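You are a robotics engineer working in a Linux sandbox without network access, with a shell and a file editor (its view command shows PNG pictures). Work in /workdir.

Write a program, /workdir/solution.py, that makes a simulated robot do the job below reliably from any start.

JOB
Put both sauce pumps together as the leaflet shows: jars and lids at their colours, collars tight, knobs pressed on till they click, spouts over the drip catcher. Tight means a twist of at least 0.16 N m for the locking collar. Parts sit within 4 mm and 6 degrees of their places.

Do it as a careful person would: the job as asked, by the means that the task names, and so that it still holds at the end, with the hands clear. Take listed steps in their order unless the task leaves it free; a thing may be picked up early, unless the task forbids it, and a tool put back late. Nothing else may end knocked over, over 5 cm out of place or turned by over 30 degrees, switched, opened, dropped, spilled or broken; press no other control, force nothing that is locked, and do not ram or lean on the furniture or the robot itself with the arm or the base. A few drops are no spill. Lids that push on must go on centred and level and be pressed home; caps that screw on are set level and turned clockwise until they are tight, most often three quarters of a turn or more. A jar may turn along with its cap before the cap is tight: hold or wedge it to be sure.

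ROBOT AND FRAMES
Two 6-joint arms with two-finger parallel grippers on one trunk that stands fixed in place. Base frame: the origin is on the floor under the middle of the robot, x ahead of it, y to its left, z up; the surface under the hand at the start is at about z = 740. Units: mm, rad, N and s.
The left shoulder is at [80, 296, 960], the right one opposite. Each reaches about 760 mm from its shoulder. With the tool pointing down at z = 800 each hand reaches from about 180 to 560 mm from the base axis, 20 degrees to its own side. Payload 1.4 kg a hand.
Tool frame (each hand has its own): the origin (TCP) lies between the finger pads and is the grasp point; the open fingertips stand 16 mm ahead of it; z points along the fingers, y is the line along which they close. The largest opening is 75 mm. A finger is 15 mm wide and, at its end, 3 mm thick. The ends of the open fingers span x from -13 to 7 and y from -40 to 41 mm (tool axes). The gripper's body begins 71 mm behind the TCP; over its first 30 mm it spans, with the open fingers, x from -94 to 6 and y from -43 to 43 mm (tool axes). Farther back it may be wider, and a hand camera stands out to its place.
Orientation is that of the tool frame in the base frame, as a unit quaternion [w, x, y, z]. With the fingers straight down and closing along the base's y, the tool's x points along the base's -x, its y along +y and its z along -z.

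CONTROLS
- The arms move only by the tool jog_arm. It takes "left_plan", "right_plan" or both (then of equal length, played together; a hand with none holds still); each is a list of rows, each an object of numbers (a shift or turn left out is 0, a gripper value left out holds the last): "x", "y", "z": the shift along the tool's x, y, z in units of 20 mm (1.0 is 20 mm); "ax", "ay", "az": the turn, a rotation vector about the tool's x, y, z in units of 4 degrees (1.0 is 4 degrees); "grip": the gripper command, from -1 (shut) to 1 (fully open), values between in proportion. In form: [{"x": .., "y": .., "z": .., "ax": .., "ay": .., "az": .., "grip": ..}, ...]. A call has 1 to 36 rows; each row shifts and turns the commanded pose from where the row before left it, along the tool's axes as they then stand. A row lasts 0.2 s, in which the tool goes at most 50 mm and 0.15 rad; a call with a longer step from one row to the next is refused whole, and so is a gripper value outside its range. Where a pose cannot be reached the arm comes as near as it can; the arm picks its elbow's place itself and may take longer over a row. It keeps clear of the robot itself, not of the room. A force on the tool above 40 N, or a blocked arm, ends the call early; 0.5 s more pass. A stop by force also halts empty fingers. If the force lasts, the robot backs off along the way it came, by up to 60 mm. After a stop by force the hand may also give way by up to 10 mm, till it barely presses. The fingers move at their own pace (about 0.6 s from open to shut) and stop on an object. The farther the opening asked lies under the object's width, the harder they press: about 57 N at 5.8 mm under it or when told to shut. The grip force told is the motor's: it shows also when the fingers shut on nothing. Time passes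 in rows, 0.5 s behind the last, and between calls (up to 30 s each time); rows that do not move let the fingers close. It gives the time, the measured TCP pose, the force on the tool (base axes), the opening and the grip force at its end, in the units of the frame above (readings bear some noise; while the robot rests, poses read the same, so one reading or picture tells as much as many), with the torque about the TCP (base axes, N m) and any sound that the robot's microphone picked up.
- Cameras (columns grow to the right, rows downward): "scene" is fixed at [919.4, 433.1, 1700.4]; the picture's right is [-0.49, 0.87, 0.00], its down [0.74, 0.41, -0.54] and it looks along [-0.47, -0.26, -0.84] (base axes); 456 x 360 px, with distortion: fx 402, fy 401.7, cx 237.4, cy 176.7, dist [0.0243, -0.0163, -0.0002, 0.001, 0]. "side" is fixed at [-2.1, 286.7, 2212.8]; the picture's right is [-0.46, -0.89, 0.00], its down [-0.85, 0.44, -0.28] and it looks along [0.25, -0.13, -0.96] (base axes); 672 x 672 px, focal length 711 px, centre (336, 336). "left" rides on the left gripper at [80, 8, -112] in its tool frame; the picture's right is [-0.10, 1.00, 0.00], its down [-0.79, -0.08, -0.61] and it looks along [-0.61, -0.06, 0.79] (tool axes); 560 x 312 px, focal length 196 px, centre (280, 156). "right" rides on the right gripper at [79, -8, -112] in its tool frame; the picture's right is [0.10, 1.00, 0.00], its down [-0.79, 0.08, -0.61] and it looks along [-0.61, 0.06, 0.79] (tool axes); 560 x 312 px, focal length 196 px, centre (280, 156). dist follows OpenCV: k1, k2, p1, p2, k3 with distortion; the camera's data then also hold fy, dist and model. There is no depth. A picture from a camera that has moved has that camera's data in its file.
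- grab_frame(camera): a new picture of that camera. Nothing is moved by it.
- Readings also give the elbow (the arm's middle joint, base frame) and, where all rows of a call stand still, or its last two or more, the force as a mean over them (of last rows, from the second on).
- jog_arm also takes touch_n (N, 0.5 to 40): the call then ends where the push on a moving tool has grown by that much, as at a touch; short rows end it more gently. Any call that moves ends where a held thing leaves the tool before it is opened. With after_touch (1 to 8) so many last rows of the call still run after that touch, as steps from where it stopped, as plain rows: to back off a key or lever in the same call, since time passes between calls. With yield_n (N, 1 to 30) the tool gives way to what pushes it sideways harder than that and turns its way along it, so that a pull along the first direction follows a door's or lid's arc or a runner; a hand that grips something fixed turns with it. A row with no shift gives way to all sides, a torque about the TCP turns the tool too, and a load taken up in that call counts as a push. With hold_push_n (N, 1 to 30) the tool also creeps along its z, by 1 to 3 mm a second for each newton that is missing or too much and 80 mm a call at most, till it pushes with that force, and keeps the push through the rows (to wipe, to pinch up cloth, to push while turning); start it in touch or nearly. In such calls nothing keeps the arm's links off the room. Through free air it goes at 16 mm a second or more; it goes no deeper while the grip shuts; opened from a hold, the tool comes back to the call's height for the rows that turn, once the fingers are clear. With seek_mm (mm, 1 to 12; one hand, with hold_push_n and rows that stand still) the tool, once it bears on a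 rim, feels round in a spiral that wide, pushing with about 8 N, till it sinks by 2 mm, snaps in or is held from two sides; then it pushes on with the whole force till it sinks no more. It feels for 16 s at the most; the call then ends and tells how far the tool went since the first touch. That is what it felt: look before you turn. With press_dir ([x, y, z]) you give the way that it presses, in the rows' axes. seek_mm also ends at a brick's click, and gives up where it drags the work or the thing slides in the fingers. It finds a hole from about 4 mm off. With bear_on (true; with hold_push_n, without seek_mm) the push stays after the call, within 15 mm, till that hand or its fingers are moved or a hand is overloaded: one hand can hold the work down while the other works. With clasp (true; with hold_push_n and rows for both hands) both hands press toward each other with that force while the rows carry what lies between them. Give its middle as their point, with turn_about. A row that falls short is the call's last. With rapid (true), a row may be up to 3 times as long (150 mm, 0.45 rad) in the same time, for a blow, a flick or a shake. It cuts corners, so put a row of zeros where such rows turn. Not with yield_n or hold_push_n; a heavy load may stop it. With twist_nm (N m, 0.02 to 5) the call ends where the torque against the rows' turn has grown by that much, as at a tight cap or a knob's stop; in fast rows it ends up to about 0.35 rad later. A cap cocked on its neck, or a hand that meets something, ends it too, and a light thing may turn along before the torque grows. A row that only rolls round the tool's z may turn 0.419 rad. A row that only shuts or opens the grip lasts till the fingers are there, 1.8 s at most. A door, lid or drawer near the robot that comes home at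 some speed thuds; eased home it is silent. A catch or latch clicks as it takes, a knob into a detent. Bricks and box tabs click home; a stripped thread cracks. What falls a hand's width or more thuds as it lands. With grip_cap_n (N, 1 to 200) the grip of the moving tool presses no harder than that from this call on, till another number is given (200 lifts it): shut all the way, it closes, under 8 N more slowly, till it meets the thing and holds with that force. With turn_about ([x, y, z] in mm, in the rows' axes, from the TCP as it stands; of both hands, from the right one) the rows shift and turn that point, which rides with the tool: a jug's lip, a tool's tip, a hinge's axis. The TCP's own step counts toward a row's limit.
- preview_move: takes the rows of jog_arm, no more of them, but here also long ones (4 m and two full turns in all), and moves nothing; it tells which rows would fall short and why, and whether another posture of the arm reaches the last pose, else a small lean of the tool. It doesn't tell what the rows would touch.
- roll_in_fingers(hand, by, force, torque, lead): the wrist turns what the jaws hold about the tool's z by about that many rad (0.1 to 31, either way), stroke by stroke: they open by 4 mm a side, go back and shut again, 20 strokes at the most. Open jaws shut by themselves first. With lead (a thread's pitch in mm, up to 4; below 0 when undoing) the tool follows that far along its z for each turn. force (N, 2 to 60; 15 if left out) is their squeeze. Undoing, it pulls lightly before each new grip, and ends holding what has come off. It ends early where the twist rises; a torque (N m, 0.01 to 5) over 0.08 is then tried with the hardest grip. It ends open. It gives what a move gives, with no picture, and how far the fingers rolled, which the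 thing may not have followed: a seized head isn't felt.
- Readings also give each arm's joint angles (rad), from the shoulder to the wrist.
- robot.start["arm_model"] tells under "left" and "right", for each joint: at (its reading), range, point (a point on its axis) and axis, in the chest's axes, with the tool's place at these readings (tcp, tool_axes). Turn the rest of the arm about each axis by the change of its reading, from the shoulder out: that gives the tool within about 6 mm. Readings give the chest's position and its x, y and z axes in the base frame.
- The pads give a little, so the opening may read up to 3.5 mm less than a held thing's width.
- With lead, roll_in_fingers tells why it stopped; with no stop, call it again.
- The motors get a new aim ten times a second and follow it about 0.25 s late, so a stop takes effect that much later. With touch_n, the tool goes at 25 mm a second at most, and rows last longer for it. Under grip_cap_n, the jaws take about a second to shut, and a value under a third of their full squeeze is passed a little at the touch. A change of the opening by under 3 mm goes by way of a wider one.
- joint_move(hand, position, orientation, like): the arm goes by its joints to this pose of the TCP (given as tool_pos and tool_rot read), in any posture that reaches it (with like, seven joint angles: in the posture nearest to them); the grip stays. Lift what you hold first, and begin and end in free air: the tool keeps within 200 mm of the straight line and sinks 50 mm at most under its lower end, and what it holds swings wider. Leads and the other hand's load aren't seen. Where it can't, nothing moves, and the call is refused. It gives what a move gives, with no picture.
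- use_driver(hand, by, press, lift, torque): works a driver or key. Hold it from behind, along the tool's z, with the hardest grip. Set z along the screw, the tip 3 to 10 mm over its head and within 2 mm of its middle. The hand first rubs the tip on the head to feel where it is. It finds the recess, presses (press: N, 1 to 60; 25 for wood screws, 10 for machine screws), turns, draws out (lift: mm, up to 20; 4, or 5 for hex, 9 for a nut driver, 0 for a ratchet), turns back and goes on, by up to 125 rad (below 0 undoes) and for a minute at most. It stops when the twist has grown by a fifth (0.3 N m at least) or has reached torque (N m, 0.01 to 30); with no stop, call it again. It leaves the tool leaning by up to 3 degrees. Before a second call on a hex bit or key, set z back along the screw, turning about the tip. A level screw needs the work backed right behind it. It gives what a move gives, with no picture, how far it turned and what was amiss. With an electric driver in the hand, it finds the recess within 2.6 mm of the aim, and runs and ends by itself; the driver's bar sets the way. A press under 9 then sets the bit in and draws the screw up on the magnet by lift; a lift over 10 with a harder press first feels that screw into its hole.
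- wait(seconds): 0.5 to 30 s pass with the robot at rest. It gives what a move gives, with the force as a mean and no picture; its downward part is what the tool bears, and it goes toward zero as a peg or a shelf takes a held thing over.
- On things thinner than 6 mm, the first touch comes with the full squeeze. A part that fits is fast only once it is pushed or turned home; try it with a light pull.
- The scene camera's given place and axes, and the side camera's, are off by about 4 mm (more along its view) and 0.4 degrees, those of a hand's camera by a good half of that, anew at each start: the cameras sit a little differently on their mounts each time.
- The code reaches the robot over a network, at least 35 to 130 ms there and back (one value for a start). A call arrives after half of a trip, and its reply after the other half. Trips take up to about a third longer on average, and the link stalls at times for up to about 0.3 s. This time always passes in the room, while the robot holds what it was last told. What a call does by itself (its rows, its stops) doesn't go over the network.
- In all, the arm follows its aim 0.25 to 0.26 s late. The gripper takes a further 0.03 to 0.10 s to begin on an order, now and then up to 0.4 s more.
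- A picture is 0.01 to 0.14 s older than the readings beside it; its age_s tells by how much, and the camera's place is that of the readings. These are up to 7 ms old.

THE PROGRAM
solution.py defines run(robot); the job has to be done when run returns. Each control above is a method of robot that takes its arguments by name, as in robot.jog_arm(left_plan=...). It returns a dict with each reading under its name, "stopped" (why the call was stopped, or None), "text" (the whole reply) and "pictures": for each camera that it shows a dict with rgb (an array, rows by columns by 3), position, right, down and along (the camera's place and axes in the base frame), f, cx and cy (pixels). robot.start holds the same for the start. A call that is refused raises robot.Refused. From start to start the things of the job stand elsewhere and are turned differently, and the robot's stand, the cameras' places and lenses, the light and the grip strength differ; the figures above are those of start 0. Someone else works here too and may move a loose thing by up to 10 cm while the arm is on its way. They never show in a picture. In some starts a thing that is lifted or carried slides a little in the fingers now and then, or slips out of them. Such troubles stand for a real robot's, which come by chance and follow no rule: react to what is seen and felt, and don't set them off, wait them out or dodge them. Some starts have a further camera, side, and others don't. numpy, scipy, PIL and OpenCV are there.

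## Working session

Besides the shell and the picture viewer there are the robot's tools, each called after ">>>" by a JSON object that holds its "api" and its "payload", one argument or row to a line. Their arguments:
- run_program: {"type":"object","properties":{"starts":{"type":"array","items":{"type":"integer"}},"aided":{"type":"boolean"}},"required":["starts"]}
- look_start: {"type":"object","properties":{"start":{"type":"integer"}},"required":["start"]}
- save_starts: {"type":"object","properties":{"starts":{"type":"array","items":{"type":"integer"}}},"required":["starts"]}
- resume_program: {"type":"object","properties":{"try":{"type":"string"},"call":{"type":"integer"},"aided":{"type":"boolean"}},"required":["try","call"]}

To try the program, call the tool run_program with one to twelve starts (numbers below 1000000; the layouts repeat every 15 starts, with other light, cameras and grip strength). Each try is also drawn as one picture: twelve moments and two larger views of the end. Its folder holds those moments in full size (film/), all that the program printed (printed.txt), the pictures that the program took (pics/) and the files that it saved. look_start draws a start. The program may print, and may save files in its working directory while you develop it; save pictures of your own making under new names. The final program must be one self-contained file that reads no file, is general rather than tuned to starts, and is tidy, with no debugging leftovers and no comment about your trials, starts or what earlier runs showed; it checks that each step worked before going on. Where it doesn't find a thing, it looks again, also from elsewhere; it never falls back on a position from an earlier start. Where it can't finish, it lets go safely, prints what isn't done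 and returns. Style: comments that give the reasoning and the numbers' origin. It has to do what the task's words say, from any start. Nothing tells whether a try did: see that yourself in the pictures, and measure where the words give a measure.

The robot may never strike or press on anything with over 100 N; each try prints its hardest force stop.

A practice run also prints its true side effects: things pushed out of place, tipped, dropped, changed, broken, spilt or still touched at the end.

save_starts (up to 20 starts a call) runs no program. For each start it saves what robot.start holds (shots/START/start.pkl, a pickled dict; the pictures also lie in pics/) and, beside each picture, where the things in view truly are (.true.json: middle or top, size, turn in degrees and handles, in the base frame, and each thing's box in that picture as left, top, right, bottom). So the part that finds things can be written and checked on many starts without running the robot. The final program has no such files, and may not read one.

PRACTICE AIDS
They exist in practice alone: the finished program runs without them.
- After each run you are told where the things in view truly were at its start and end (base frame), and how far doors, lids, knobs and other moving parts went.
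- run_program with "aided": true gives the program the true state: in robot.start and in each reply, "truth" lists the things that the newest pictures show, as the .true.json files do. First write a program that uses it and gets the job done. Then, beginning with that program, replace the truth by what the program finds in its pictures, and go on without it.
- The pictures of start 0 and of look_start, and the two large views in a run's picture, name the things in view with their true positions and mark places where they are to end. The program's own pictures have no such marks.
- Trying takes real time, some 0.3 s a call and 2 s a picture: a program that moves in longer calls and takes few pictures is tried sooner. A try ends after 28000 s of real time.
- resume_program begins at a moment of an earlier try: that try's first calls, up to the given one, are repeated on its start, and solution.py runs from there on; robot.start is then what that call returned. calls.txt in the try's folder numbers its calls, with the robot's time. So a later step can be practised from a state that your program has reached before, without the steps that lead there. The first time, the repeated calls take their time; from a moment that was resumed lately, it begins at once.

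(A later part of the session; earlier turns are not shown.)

```bash
cd /workdir; ls; wc -l src/*.py; cat src/job.py
```

```text
build.py
dev.json
exp
pics
runs
shots
solution.py
src
start0
tools
view
   226 src/arm.py
   101 src/dev.py
    42 src/explore_lib.py
    81 src/filter.py
   277 src/find.py
    85 src/grips.py
    86 src/hand.py
    93 src/job.py
   196 src/kin.py
    96 src/parts.py
   412 src/plan.py
    87 src/seats.py
   140 src/shape.py
   503 src/skills.py
   319 src/view.py
   222 src/world.py
    42 src/x1.py
    69 src/x2.py
    59 src/x3.py
  3136 total


# ---------------------------------------------------------------- the job

class Job(Worker):
    """Works down the leaflet. What is to be done next is always read from how things stand, so that after a mishap
    the hands are freed, the table is looked over if need be, and the work simply goes on."""

    def __init__(self, robot):
        super().__init__(robot)
        self.sited, self.draws = False, 0

    def to_do(self):
        """The leaflet's steps that are still open, as a part's name, its pump's colour and its parent, if that is in place."""
        def on(parent, name):
            return next((t for t in self.world.named(name) if parent and t.parent is parent), None)

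        stand = next(iter(self.world.named('stand')), None)
        steps = [] if on(stand, 'catcher') else [('catcher', '', stand)]
        for part in ('jar', 'body', 'lid', 'ball', 'spring', 'plunger', 'collar', 'knob', 'spout'):
            for colour in ('red', 'yellow'):
                jar = on(stand, colour + ' jar')
                body = on(jar, 'body')
                name = f'{colour} {part}' if part in ('jar', 'lid') else part
                parent = {'jar': stand, 'body': jar, 'knob': on(body, 'plunger')}.get(part, body)
                if not on(parent, name) or part == 'collar' and not on(parent, name).tight:
                    steps.append((name, colour, parent))
        return steps

    def site_stand(self, stand):
        goal, in_way = stand_site(self.world)
        if in_way:
            self.planner.kept_free = [between(stand.T, goal, k / 3) for k in range(4)]
            return self.bring(in_way[0], None)
        self.planner.kept_free = []
        self.sited = (goal == stand.T).all() or self.draws == 3
        if not self.sited:
            self.draws += 1
            self.draw_stand(goal)

    def advance(self):
        self.trying = None
        self.free_hands()
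        if self.in_doubt:
            return self.take_stock()
        name, colour, parent = self.to_do()[0]
        ruled_out = [t for seat in self.unconfirmed if seat.parent is parent for t in seat.ruled_out]
        parts = [t for t in self.world.named(name) if t.parent in (None, parent) and t not in ruled_out]
        if not parts or not parent:
            self.in_doubt = True
            raise Trouble(f'no {name if parent else "stand"} is to be seen')
        if not self.sited:
            return self.site_stand(parent)
        seat = seat_for(name, parent, self.world.red_side * (1 if colour == 'red' else -1))
        part = min(parts, key=lambda t: (not t.parent, np.linalg.norm((t.T - parent.T @ seat.local)[:2, 3])))
        if part.parent:
            self.screw(part)
        elif not seat.drop and seat.holds(part):  # a later look has shown that it does sit right
            seat.take(self.world, part)
        else:
            self.bring(part, seat)

    def finish(self):
        """Sets down what is still held and takes the hands clear; each of these is tried twice."""
        for act in [self.free_hands] * 2 + [lambda arm=arm: self.park(arm) for arm in self.world.arms.values()] * 2:
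            try:
                act()
            except Trouble as trouble:
                print('While clearing the hands:', trouble)

    def do(self):
        mishaps = []
        for _ in range(120):
            if not self.to_do() or len(mishaps) > 20 or self.surveys > 9:
                break
            try:
                self.advance()
            except Trouble as trouble:
                note('TROUBLE', trouble)
                mishaps.append(str(trouble))
                if self.trying:
                    self.trying[0].failures.append(self.trying[1])
                if isinstance(trouble, Lost):
                    self.world.lose(trouble.thing)
                    self.in_doubt = True
            mark(self)
        self.finish()
        if self.to_do():
            print('Not done:', ', '.join(f'{name} ({colour})' if colour else name for name, colour, _ in self.to_do()) + ';', mishaps[-1])


def run(robot):
    Job(robot).do()
```

```bash
cd /workdir; cat src/skills.py
```

```text
# ---------------------------------------------------------------- what a hand does

def tool_at(hand, bearing, radius, height, tilt, roll=0):
    """A tool pose by its bearing (outward) and distance from the arm's axis, its tilt away from it, and its roll."""
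    R = rot_z(bearing * SIDE[hand])
    return frame(arm_base(hand) * [1, 1, 0] + R @ [radius, 0, height], R @ rot_y(-tilt) @ rot_z(roll * SIDE[hand]) @ DOWN)


CLICKS = {'snap', 'click'}
PARKED = (20, 270, 980, 0, 0)
# Views that between them show all of the table that the arms reach, from above anything that stands on it.
SURVEY = {'left': [(50, 330, 950, 20, -90), (20, 365, 950, 0, -60), (-5, 355, 950, 0, -55), (-25, 390, 950, 5, -90), (-30, 300, 960, -10, 0),
                   (0, 360, 950, 0, 60), (20, 420, 950, 5, 85), (20, 435, 960, 15, 45), PARKED],
          'right': [(-35, 470, 950, 10, -85), (-20, 390, 950, 5, -90), (-15, 370, 950, 0, -65), (-20, 420, 950, 10, 0), (-40, 300, 950, -12, 0),
                    (5, 350, 950, 0, 65), (10, 330, 950, 0, 90), (-20, 400, 950, 5, 90), PARKED]}


class Worker:
    """Picks parts up, carries them and puts them in place, looking before each step and checking after it."""

    def __init__(self, robot):
        self.world = World(robot)
        self.planner = Planner(self.world)
        self.surveys, self.legs = 0, {}
        self.in_doubt = True  # whether the table has to be looked over before anything else
        self.unconfirmed = []  # seats where the hand felt a part go in, but the pictures did not bear it out
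        self.trying = None  # the arm and tool pose that get the blame if something fails now

    def move(self, arm, T, opening=None):
        if not arm.sure:
            arm.resync()
        arm.parked = False
        path = self.planner.route(arm, T, opening or 0)
        if path:
            arm.follow(path, opening, still=1)

    def park(self, arm):
        if not arm.parked:
            self.move(arm, tool_at(arm.hand, *PARKED))
            arm.parked = True

    def travel(self, arm, T, opening=None):
        """The other arm is parked first, unless it is holding a part out."""
        other = self.world.other(arm)
        if not other.held:
            self.park(other)
        self.move(arm, T, opening)

    def survey(self):
        """Looks over the table and finds what is not accounted for. The views differ from one survey to the next, and
        an arm that has just missed something adds its close view of the spot."""
        world, random = self.world, np.random.default_rng(self.surveys)
        world.forget_pictures()
        for arm in world.arms.values():
            if self.surveys and not arm.parked:
                world.look(arm)
        for hand, arm in world.arms.items():
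            for view in SURVEY[hand]:
                view = view + min(self.surveys, 1) * random.uniform(-1, 1, 5) * [8, 20, 0, 6, 20]
                poses = (tool_at(hand, *(view + k * np.array([-1.5, -4, 12, 0, 0]))) for k in range(8))
                T = next((T for T in poses if self.planner.room(placed(T, hand_points(0)))[0] > 25 and arm.awkwardness(T) < np.inf), None)
                if T is not None:
                    self.travel(arm, T, 0)
                    world.look(arm)
        self.surveys += 1
        Finder(world).find_all()
        world.forget_pictures()

    def take_stock(self):
        """Surveys the table. A part that was felt to go in, and that two surveys find nowhere else, must be in its seat.
        A find at a place where the hand has twice looked in vain does not count against that."""
        def real(kind):
            return [t for t in world.named(kind.name) if t.parent or world.missed(kind, t.T) < 2]

        def unaccounted():
            return next((seat for seat in self.unconfirmed if len(real(seat.kind)) < seat.kind.count
                         and not any(t.parent is seat.parent for t in real(seat.kind))), None)

        world = self.world
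        self.survey()
        if unaccounted():
            self.survey()
        for seat in iter(unaccounted, None):
            print(f'A {seat.kind.name} could not be seen in its place, but it went in by feel and lies nowhere else.')
            for phantom in set(world.named(seat.kind.name)) - set(real(seat.kind)):
                world.remove(phantom)
            seat.take(world, world.add(seat.kind, seat.parent.T @ seat.local, variances(0, 0)))
        self.in_doubt = False

    def see(self, arm, *things):
        """Takes a picture and fits the things in it, along with the nearest mat, which tells how the hand leans."""
        world = self.world
        picture = world.look(arm)
        mat = min(world.mats(), key=lambda m: np.linalg.norm(m.T[:3, 3] - arm.pose()[:3, 3]))
        fits = world.study(picture, {mat: 0, **dict.fromkeys(things)})
        world.forget_pictures()
        for thing, fit in fits.items():
            if not fit.good and blind(arm, arm.pose(), apply(thing.pose(), thing.shape.middle)):
                fit.count = 0  # that it is not seen tells nothing
        return fits

    def locate(self, arm, thing):
        """Makes sure that a loose thing still lies where it is thought to. Where the robot hides it, the grip has to tell."""
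        if not self.see(arm, thing)[thing].good and not blind(arm, arm.pose(), apply(thing.T, thing.shape.middle)):
            self.search_wider(arm, thing)

    def search_wider(self, arm, thing):
        """A wider search has more chances to be fooled, so the thing has to show more clearly in it."""
        self.world.loosen(thing, self.world.resting(thing.kind, thing.T, 8, 5))
        fit = self.see(arm, thing)[thing]
        if not fit.good or fit.score < thing.kind.least_score + 0.1:
            raise Lost(thing)

    def reach_for(self, leg, doubt):
        """Brings the open fingers round the part, whose pose is first put in doubt by that covariance."""
        world, thing = self.world, leg.thing
        arm, planned, hold_ = world.arms[leg.hand], thing.T, leg.first_turn @ leg.grip
        arm.sure = False  # small errors of the reckoned command add up, so each job starts from a known one
        self.trying = arm, planned @ hold_
        self.travel(arm, thing.T @ hold_ @ lifted(-BACK), leg.opening)
        world.loosen(thing, doubt)
        self.locate(arm, thing)
        change = gap(planned @ hold_, thing.T @ hold_)
        note('change', change)
        if not world.other(arm).held and (np.linalg.norm(change[:3]) > 7 or np.linalg.norm(change[3:]) > 0.12):
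            raise Trouble(f'the {thing.name} lies otherwise than planned for')
        try:
            arm.go(*[thing.T @ hold_ @ lifted(-back) for back in (35, 12, 6, 3, 1.2, 0)], pace=12)  # the tips may touch the ground
            note('at', arm.miss(thing.T @ hold_))
            fit = self.see(arm, thing)[thing]
            if fit.count > 25 and fit.score < 0.45 * thing.kind.least_score:  # polished parts may show faintly
                self.search_wider(arm, thing)
            note('seen', arm.miss(thing.T @ hold_))
            arm.settle(thing.T @ hold_, np.array([1.5, 1.5, 1.2]))
            note('settled', arm.miss(thing.T @ hold_))
            if np.linalg.norm(arm.miss(thing.T @ hold_)) > 5:
                raise Trouble(f'the {arm.hand} hand does not get at the {thing.name}')
        except Trouble:
            self.back_off(arm)
            raise
        return arm

    def grasp(self, leg, doubt):
        world, thing = self.world, leg.thing
        arm = self.reach_for(leg, doubt)
        arm.set_grip(0)
        note('width', arm.width, leg.width, arm.reply[arm.hand + '_grip_force'])
        if not max(leg.width - 5, 0.8) < arm.width < leg.width + 3:
            arm.set_grip(leg.opening)
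            self.back_off(arm)
            raise Lost(thing)
        # The pads have drawn the part to their middle.
        held = inv(arm.pose()) @ thing.T @ leg.first_turn
        world.put(thing, shifted(held, -Y_AXIS * (held @ leg.grip)[1, 3]), variances(0, 0), arm)
        arm.gripped = arm.width
        self.allow_slide(thing, 1.2, 2.0)
        return arm

    def pick(self, leg):
        thing = leg.thing
        arm = self.grasp(leg, self.world.resting(thing.kind, thing.T, 2.5, 2.5))
        arm.go(shifted(arm.pose(), UP * leg.rise), pace=10)
        self.check_held(arm)
        note('in hand', gap(leg.grip, inv(thing.T)))
        return arm

    def pass_over(self, giver, leg):
        """Holds the part out for the other hand, which looks for it and takes it like any other."""
        world, thing = self.world, leg.thing
        self.trying = giver, leg.goal @ leg.grip
        self.travel(giver, leg.goal @ inv(thing.T))
        self.allow_slide(thing, 0.5, 1.0)
        self.check_held(giver)
        held = thing.T
        world.offer(thing)
        try:
            taker = self.grasp(leg.onward, variances(2.5, 1.5))
        except Trouble as trouble:
            world.put(thing, held, variances(1, 2), giver)
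            raise Trouble(f'the {thing.name} was not passed over: {trouble}')
        giver.held = None
        self.let_go(giver)
        self.allow_slide(thing, 1.5, 3.0)
        self.park(giver)
        self.check_held(taker)
        note('in hand', gap(leg.onward.grip, inv(thing.T)))
        return taker

    def allow_slide(self, thing, mm, deg):
        """A held part may have slid along the pads and turned between them. A knob's tilt is hard to see, but it offers
        no lever to be turned by, so its small turns are taken to be smaller still."""
        A, deg = adjoint(inv(thing.T)), deg / 3 if thing.name == 'knob' and deg < 5 else deg
        self.world.loosen(thing, A @ variances([mm, 0.3 * mm, mm], [0.5 * deg, deg, 0.5 * deg]) @ A.T)

    def check_held(self, arm, *things):
        """Finds how the held part sits in the fingers. Of a ball too little shows, but the jaws' width tells."""
        thing = arm.held
        if arm.empty():
            raise Trouble(f'the {thing.name} slipped out')
        fits = self.see(arm, thing, *things)
        if not fits[thing].good and fits[thing].count > 25:
            self.allow_slide(thing, 5, 12)
            if not self.see(arm, thing)[thing].good:
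                raise Trouble(f'the {thing.name} has shifted in the fingers')
        return fits

    def back_off(self, arm):
        arm.go(arm.pose() @ lifted(-BACK), pace=14, touching=not arm.sure)

    def let_go(self, arm):
        arm.set_grip(min(arm.width + 3 + LOOSE, 75))
        self.back_off(arm)

    def set_down(self, arm, leg, checked=True):
        world, thing, goal = self.world, leg.thing, leg.goal @ leg.last_turn
        self.trying = arm, goal @ leg.grip
        self.travel(arm, shifted(goal, UP * 20) @ inv(thing.T))
        if checked:
            self.allow_slide(thing, 0.5, 1.0)
            self.check_held(arm)
        tool = goal @ inv(thing.T)
        arm.go(shifted(tool, UP * 6), pace=8)
        arm.go(shifted(tool, -UP * 1.5), pace=3, still=2, touching=True)
        note('down', arm.miss(tool))
        if arm.miss(tool)[2] > 3:  # it has touched early, and the arm must not spring when the fingers open
            arm.follow([arm.pose()], still=1, touching=True)
        fall = apply(leg.goal, thing.kind.cloud)[:, 2].min() - world.underside(thing.kind, leg.goal).mean()
        rest = shifted(leg.goal, (arm.pose() @ thing.T - goal)[:3, 3] * [1, 1, 0] - UP * fall * (fall > 3))
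        world.put(thing, rest, world.resting(thing.kind, rest, 2, 2))
        thing.rise = LIFT
        self.let_go(arm)
        self.locate(arm, thing)

    def around(self, part):
        """The stand, and what shows of the part's pump; all of these may have been shifted within their play."""
        world, top = self.world, part
        while top.parent and top.parent.parent:
            top = top.parent
        stand = top.parent or top
        shown = [t for t in world.family(top) if t.name not in ('ball', 'spring')] if top.parent else []
        world.loosen(stand, variances([0.7, 0.7, 0.05], [0.02, 0.02, 0.3]))
        for thing in shown:
            world.loosen(thing, variances([0.7, 0.7, 0.2], 0.3))
        return [stand] + shown

    def enter(self, arm, leg, seat):
        """Leads the held part down into its seat. Where it stays up on a rim, the hand circles till it drops in."""
        thing, bias = leg.thing, np.zeros(3)

        def tool(height):
            return shifted(seat.parent.T @ seat.local @ leg.last_turn, UP * height + bias) @ inv(thing.T)

        def foot():
            return apply(thing.T @ inv(leg.last_turn), UP * thing.shape.low[2])

        def miss(height=0):
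            return arm.miss(tool(height), foot())

        def look():
            self.allow_slide(thing, 0.4, 0.7)
            shown = self.around(seat.parent)
            fits = self.check_held(arm, *shown)
            if not any(fits[t].good for t in shown):
                self.search_wider(arm, shown[0])

        def sink(height, pace):
            arm.go(tool(height), pace=pace, touching=True)
            note('sank', height, miss(height), arm.force)
            for widest in (9, 12, 0):
                if seat.is_down(miss(max(height, -1)), widest != 9, height < 0) or thing.name == 'knob' and arm.heard & CLICKS:
                    return True
                if widest:
                    arm.feel_round(-miss(height) * [1, 1, 0], widest)
                    note('circled', miss(height), arm.force)
            return False

        self.trying = arm, leg.goal @ leg.last_turn @ leg.grip
        self.travel(arm, tool(seat.entry + 15))
        look()
        # A picture tells least along the line of sight, so further tries are made a little nearer and farther.
        for farther in (0, 2, -2, 4, -4):
            bias = farther * unit((arm.pose() @ arm.mount.T)[:3, 2] * [1, 1, 0])
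            arm.go(tool(seat.entry + 5), pace=5)
            look()
            arm.settle(tool(seat.entry + 4), np.array([0.9, 0.9, 4]) * max(1, seat.play / 1.2), foot(), 3)
            note('over', miss(seat.entry))
            arm.heard.clear()
            heights = [seat.entry - depth for depth in (9, 18) if depth < seat.entry] + [-4]
            if all(sink(height, pace) for height, pace in zip(heights, (3, 5, 7))):
                if thing.name == 'spout':
                    arm.press(thing.T[:3, 3], 9)
                if thing.name != 'knob' or self.click_on(arm):
                    return
            arm.go(tool(seat.entry + 15), pace=8)
        raise Trouble(f'the {thing.name} would not go in')

    @staticmethod
    def click_on(arm):
        """Presses the knob till it clicks, and tells whether it has. One that binds on its rod is rocked by circling."""
        if not arm.press(arm.held.T[:3, 3], 21, CLICKS):
            arm.feel_round(np.zeros(3), 9)
        return arm.heard & CLICKS or arm.press(arm.held.T[:3, 3], 30, CLICKS)

    def insert(self, arm, leg, seat):
        """Puts the held part in its seat, lets go and checks that it is there; one that has slipped out over the seat may
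        still have fallen in. A knob's click has told already, and a collar is checked as it is turned. A spring is let
        go well inside the barrel and drops out of sight; the height at which the plunger comes to rest bears it out."""
        world, thing = self.world, leg.thing
        try:
            self.enter(arm, leg, seat)
        except Trouble:
            if not arm.empty() or np.linalg.norm((thing.pose() - leg.goal)[:2, 3]) > 25:
                raise
        felt = not arm.empty()
        seat.take(world, thing)
        self.let_go(arm)
        note('HEARD', arm.heard)
        try:
            if thing.name == 'ball':
                self.check_ball(arm, thing)
            elif thing.name == 'spring' and not felt:
                raise Lost(thing, 'the spring slipped out')
            elif not (felt and thing.name in ('spring', 'knob', 'collar')):
                self.check_seated(arm, thing, seat, 1 if felt else 2)
        except Trouble:
            if felt or thing.name == 'spring':
                seat.kind, seat.ruled_out = thing.kind, [t for t in world.named(thing.name) if t is not thing]
                self.unconfirmed.append(seat)
            world.put(thing, thing.T, variances(2, 2))
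            raise

    def check_seated(self, arm, thing, seat, needed):
        """So many views have to show the part in its seat. One may mislead, so up to three are taken, with ever wider searches."""
        for doubt in (None, variances([3, 3, 6], 4), variances([5, 5, 12], 9)):
            if doubt is not None:
                self.world.loosen(thing, doubt)
                self.step_aside(arm, thing)
            fit = self.see(arm, *self.around(seat.parent), thing)[thing]
            note('SITS', fit.score, fit.count, gap(seat.parent.T @ seat.local, thing.T))
            needed -= fit.good and seat.holds(thing)
            if not needed:
                return
        raise Trouble(f'the {thing.name} does not sit right') if fit.good else Lost(thing)

    def check_ball(self, arm, ball):
        """Looks down the barrel. A ball's glint is over twice as light as the ring round it; the bare floor is even."""
        body = ball.parent
        turns = [rot_z(yaw) @ rot_y(tilt) @ DOWN for yaw in range(0, 360, 15) for tilt in (8, 18, 28)]
        poses = np.array([frame(apply(body.T, (0, BARREL_Y, z)) - R @ arm.mount.T[:3, 3], R) for z in (262, 282) for R in turns])
        arm = next((a for a in (arm, self.world.other(arm))
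                    if self.move_to_any(a, poses, [length(gap(a.pose(), T)) / 500 + T[2, 3] / 50 for T in poses])), None)
        if arm is None:
            raise Lost(ball, 'no camera can be brought over the barrel')
        fit = self.see(arm, *self.around(body))[body]
        picture, rings = fit.views[0][0], np.multiply.outer([0, 1, 2, 3, 5], [rot_z(a)[:, 0] for a in range(0, 360, 20)])
        light = lookup(np.float32(picture.rgb[..., 1]), picture.project(apply(fit.T @ in_barrel(21), rings))) + 8
        note('GLINT', light[:-1].max() / np.median(light[-1]), inv(fit.T)[:3, 3])
        if light[:-1].max() < 1.5 * np.median(light[-1]):
            raise Lost(ball, 'no ball shows in the barrel')

    def move_to_any(self, arm, poses, costs):
        """Goes to the cheapest of the poses that is in reach and has room, and tells whether there was one."""
        costs = arm.awkwardness(poses) + costs
        for k in np.argsort(costs):
            if np.isfinite(costs[k]) and self.planner.room(placed(poses[k], hand_points(arm.width)))[0] > 10:
                self.travel(arm, poses[k])
                return True
        return False

    def step_aside(self, arm, thing):
        """Takes the hand's camera a little way round the thing."""
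        hub = frame(apply(thing.T, thing.shape.middle))
        steps = list(itertools.product((10, 40), (35, -35, 20, -20, 0)))
        poses = np.array([shifted(hub @ frame(R=rot_z(turn)) @ inv(hub) @ arm.pose(), UP * up) for up, turn in steps])
        self.move_to_any(arm, poses, [up / 60 - abs(turn) / 30 for up, turn in steps])

    def stroke(self, arm, body):
        """The tool poses of the longest clockwise stroke that the wrist and the other pump's rod allow."""
        own = self.world.family(body.parent)
        hub = apply(body.T, (0, BARREL_Y, 114))
        ahead = math.degrees(math.atan2(*(hub - arm_base(arm.hand))[1::-1]))
        runs = [[]]
        for yaw in np.arange(ahead + 120, ahead - 121, -6):
            T = frame(hub, rot_z(yaw) @ DOWN)
            if arm.joint_room(T) > 0.06 and self.planner.room(placed(shifted(T, -UP * 4), hand_points(54)), own)[0] > 3:
                runs[-1].append(T)
            else:
                runs.append([])
        return max(runs, key=len)

    def tighten(self, arm):
        """Turns on in small steps, and tells whether the twist has come to 0.4 N m. A collar runs freely at under
        0.1 N m, so that leaves more than the 0.16 asked for beyond the wrist's friction."""
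        for _ in range(12):
            arm.run(arm.rows_to([arm.aim @ frame(R=rot_z(1.4))] * 2))
            note('tighten', arm.twist(), arm.q[5], arm.reply[arm.hand + '_grip_force'])
            if arm.twist() > 0.4:
                return True
        return False

    def screw(self, collar):
        """Turns a collar clockwise, stroke by stroke, till it is tight. Its thread has three turns, so one that jams
        much sooner, and still stands high, is cocked: that stroke is undone and made again."""
        world, body = self.world, collar.parent
        arm = max(world.arms.values(), key=lambda a: len(self.stroke(a, body)))
        stroke = self.stroke(arm, body)
        if len(stroke) < 4:
            raise Trouble('there is no room to turn the collar')
        self.travel(arm, shifted(stroke[0], UP * 62), 54)
        self.see(arm, *self.around(body))
        try:
            arm.go(self.stroke(arm, body)[0], pace=12)
            for _ in range(1500 // (6 * len(stroke)) + 2):
                self.see(arm, *self.around(body))
                stroke = self.stroke(arm, body)
                note('regrip', arm.miss(stroke[0]), len(stroke), 'collar', (inv(body.T) @ collar.T)[:3, 3])
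                arm.settle(stroke[0], np.array([2, 2, 2]))
                arm.set_grip(0, 35)
                if not 35 < arm.width < 45:
                    raise Trouble('the fingers do not get hold of the collar')
                start = arm.pose()
                path = [shifted(T, (start - stroke[0])[:3, 3] * [0.5, 0.5, 1] - UP) for T in stroke]
                jammed = arm.follow(path[1:], still=1, touching=True, twist_nm=0.2) and self.tighten(arm)
                angle = math.degrees(gap(start, arm.pose())[5] + 0.1) % 360 - 5.7
                note('turned', round(collar.turned + angle), arm.twist(), arm.width, arm.force)
                world.loosen(collar, variances([0, 0, 1.0], 0))
                collar.tight = bool(jammed) and (collar.turned + angle > 600 or (inv(body.T) @ collar.T)[2, 3] < 91)
                if collar.tight:
                    return
                back = slice(min(max(round(angle / 6), 0), len(stroke) - 1), None, -1)
                if jammed:
                    arm.follow(path[back], still=1, touching=True)
                arm.set_grip(54)
                if not jammed:
                    collar.turned += angle
                    arm.follow(stroke[back], still=1)
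            raise Trouble('the collar does not get tight')
        finally:
            self.let_go(arm)

    def bring(self, thing, seat):
        """Takes the part one leg nearer to its seat, or with no seat out of the stand's way."""
        leg = self.planner.leg(thing, Place([thing.T], thing.rise), seat and seat.place())
        if leg is None:
            raise Lost(thing, f'no way was found to move the {thing.name}')
        note('LEG', thing.name, thing.T[:3, 3], leg.hand, leg.final, bool(leg.onward), round(leg.cost, 1), leg.width)
        self.legs = {leg.hand: leg}
        arm = self.pick(leg)
        if leg.onward:
            arm, leg = self.pass_over(arm, leg), leg.onward
            self.legs[leg.hand] = leg
        if leg.final:
            self.insert(arm, leg, seat)
        else:
            self.set_down(arm, leg)

    def free_hands(self):
        """After a mishap: what is still held is set down on a free spot, and what has slipped out is given up for lost."""
        for arm in self.world.arms.values():
            thing = arm.held
            if arm.bumped:
                arm.bumped, self.in_doubt = False, True
                arm.go(shifted(arm.pose(), UP * 50), pace=10, touching=True)
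            if thing and arm.empty():
                self.world.put(thing, shifted(thing.pose(), -UP * 500), variances(0, 0))  # below the table, it is in no one's way
                raise Lost(thing, f'the {thing.name} was dropped')
            if thing:
                leg = self.planner.put_back(self.legs[arm.hand])
                if leg is None:
                    raise Trouble(f'there is no room to set the {thing.name} down')
                self.set_down(arm, leg, False)

    def draw_stand(self, goal):
        """The stand is too heavy to carry, so the hand takes a little of its weight and slides it."""
        world, stand = self.world, self.world.named('stand')[0]
        leg = self.planner.leg(stand, Place([stand.T], 0.0), Place([goal], 0.0))
        if leg is None or not leg.final:
            return
        arm = self.reach_for(leg, world.resting(stand.kind, stand.T, 2.5, 2.5))
        arm.set_grip(0)
        held, way = inv(arm.pose()) @ stand.T, goal[:3, 3] - stand.T[:3, 3]
        tool = shifted(arm.pose(), way)
        try:
            # The soft arm trails its command by some 30 mm under this load; what is missing is added to its lead.
            lead = 12 * unit(way)
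            arm.go(shifted(arm.pose(), UP * 8), shifted(tool, UP * 8 + lead), pace=10, touching=True)
            for _ in range(3):
                miss = arm.miss(tool) * [1, 1, 0]
                note('drawn', miss, arm.force)
                if miss @ unit(way) > -7 or np.linalg.norm(lead - miss) > 65:
                    break
                lead = lead - miss
                arm.go(shifted(tool, UP * 8 + lead), pace=10, still=2, touching=True)
            arm.go(shifted(arm.pose(), -UP * 1), touching=True)
        finally:
            T = arm.pose() @ held
            T = frame((*T[:2, 3], TABLE), rot_z(math.degrees(math.atan2(T[1, 0], T[0, 0]))))
            world.put(stand, T, world.resting(stand.kind, T, 3, 2))
            self.let_go(arm)
        self.locate(arm, stand)
        note('stand', gap(goal, stand.T))
```

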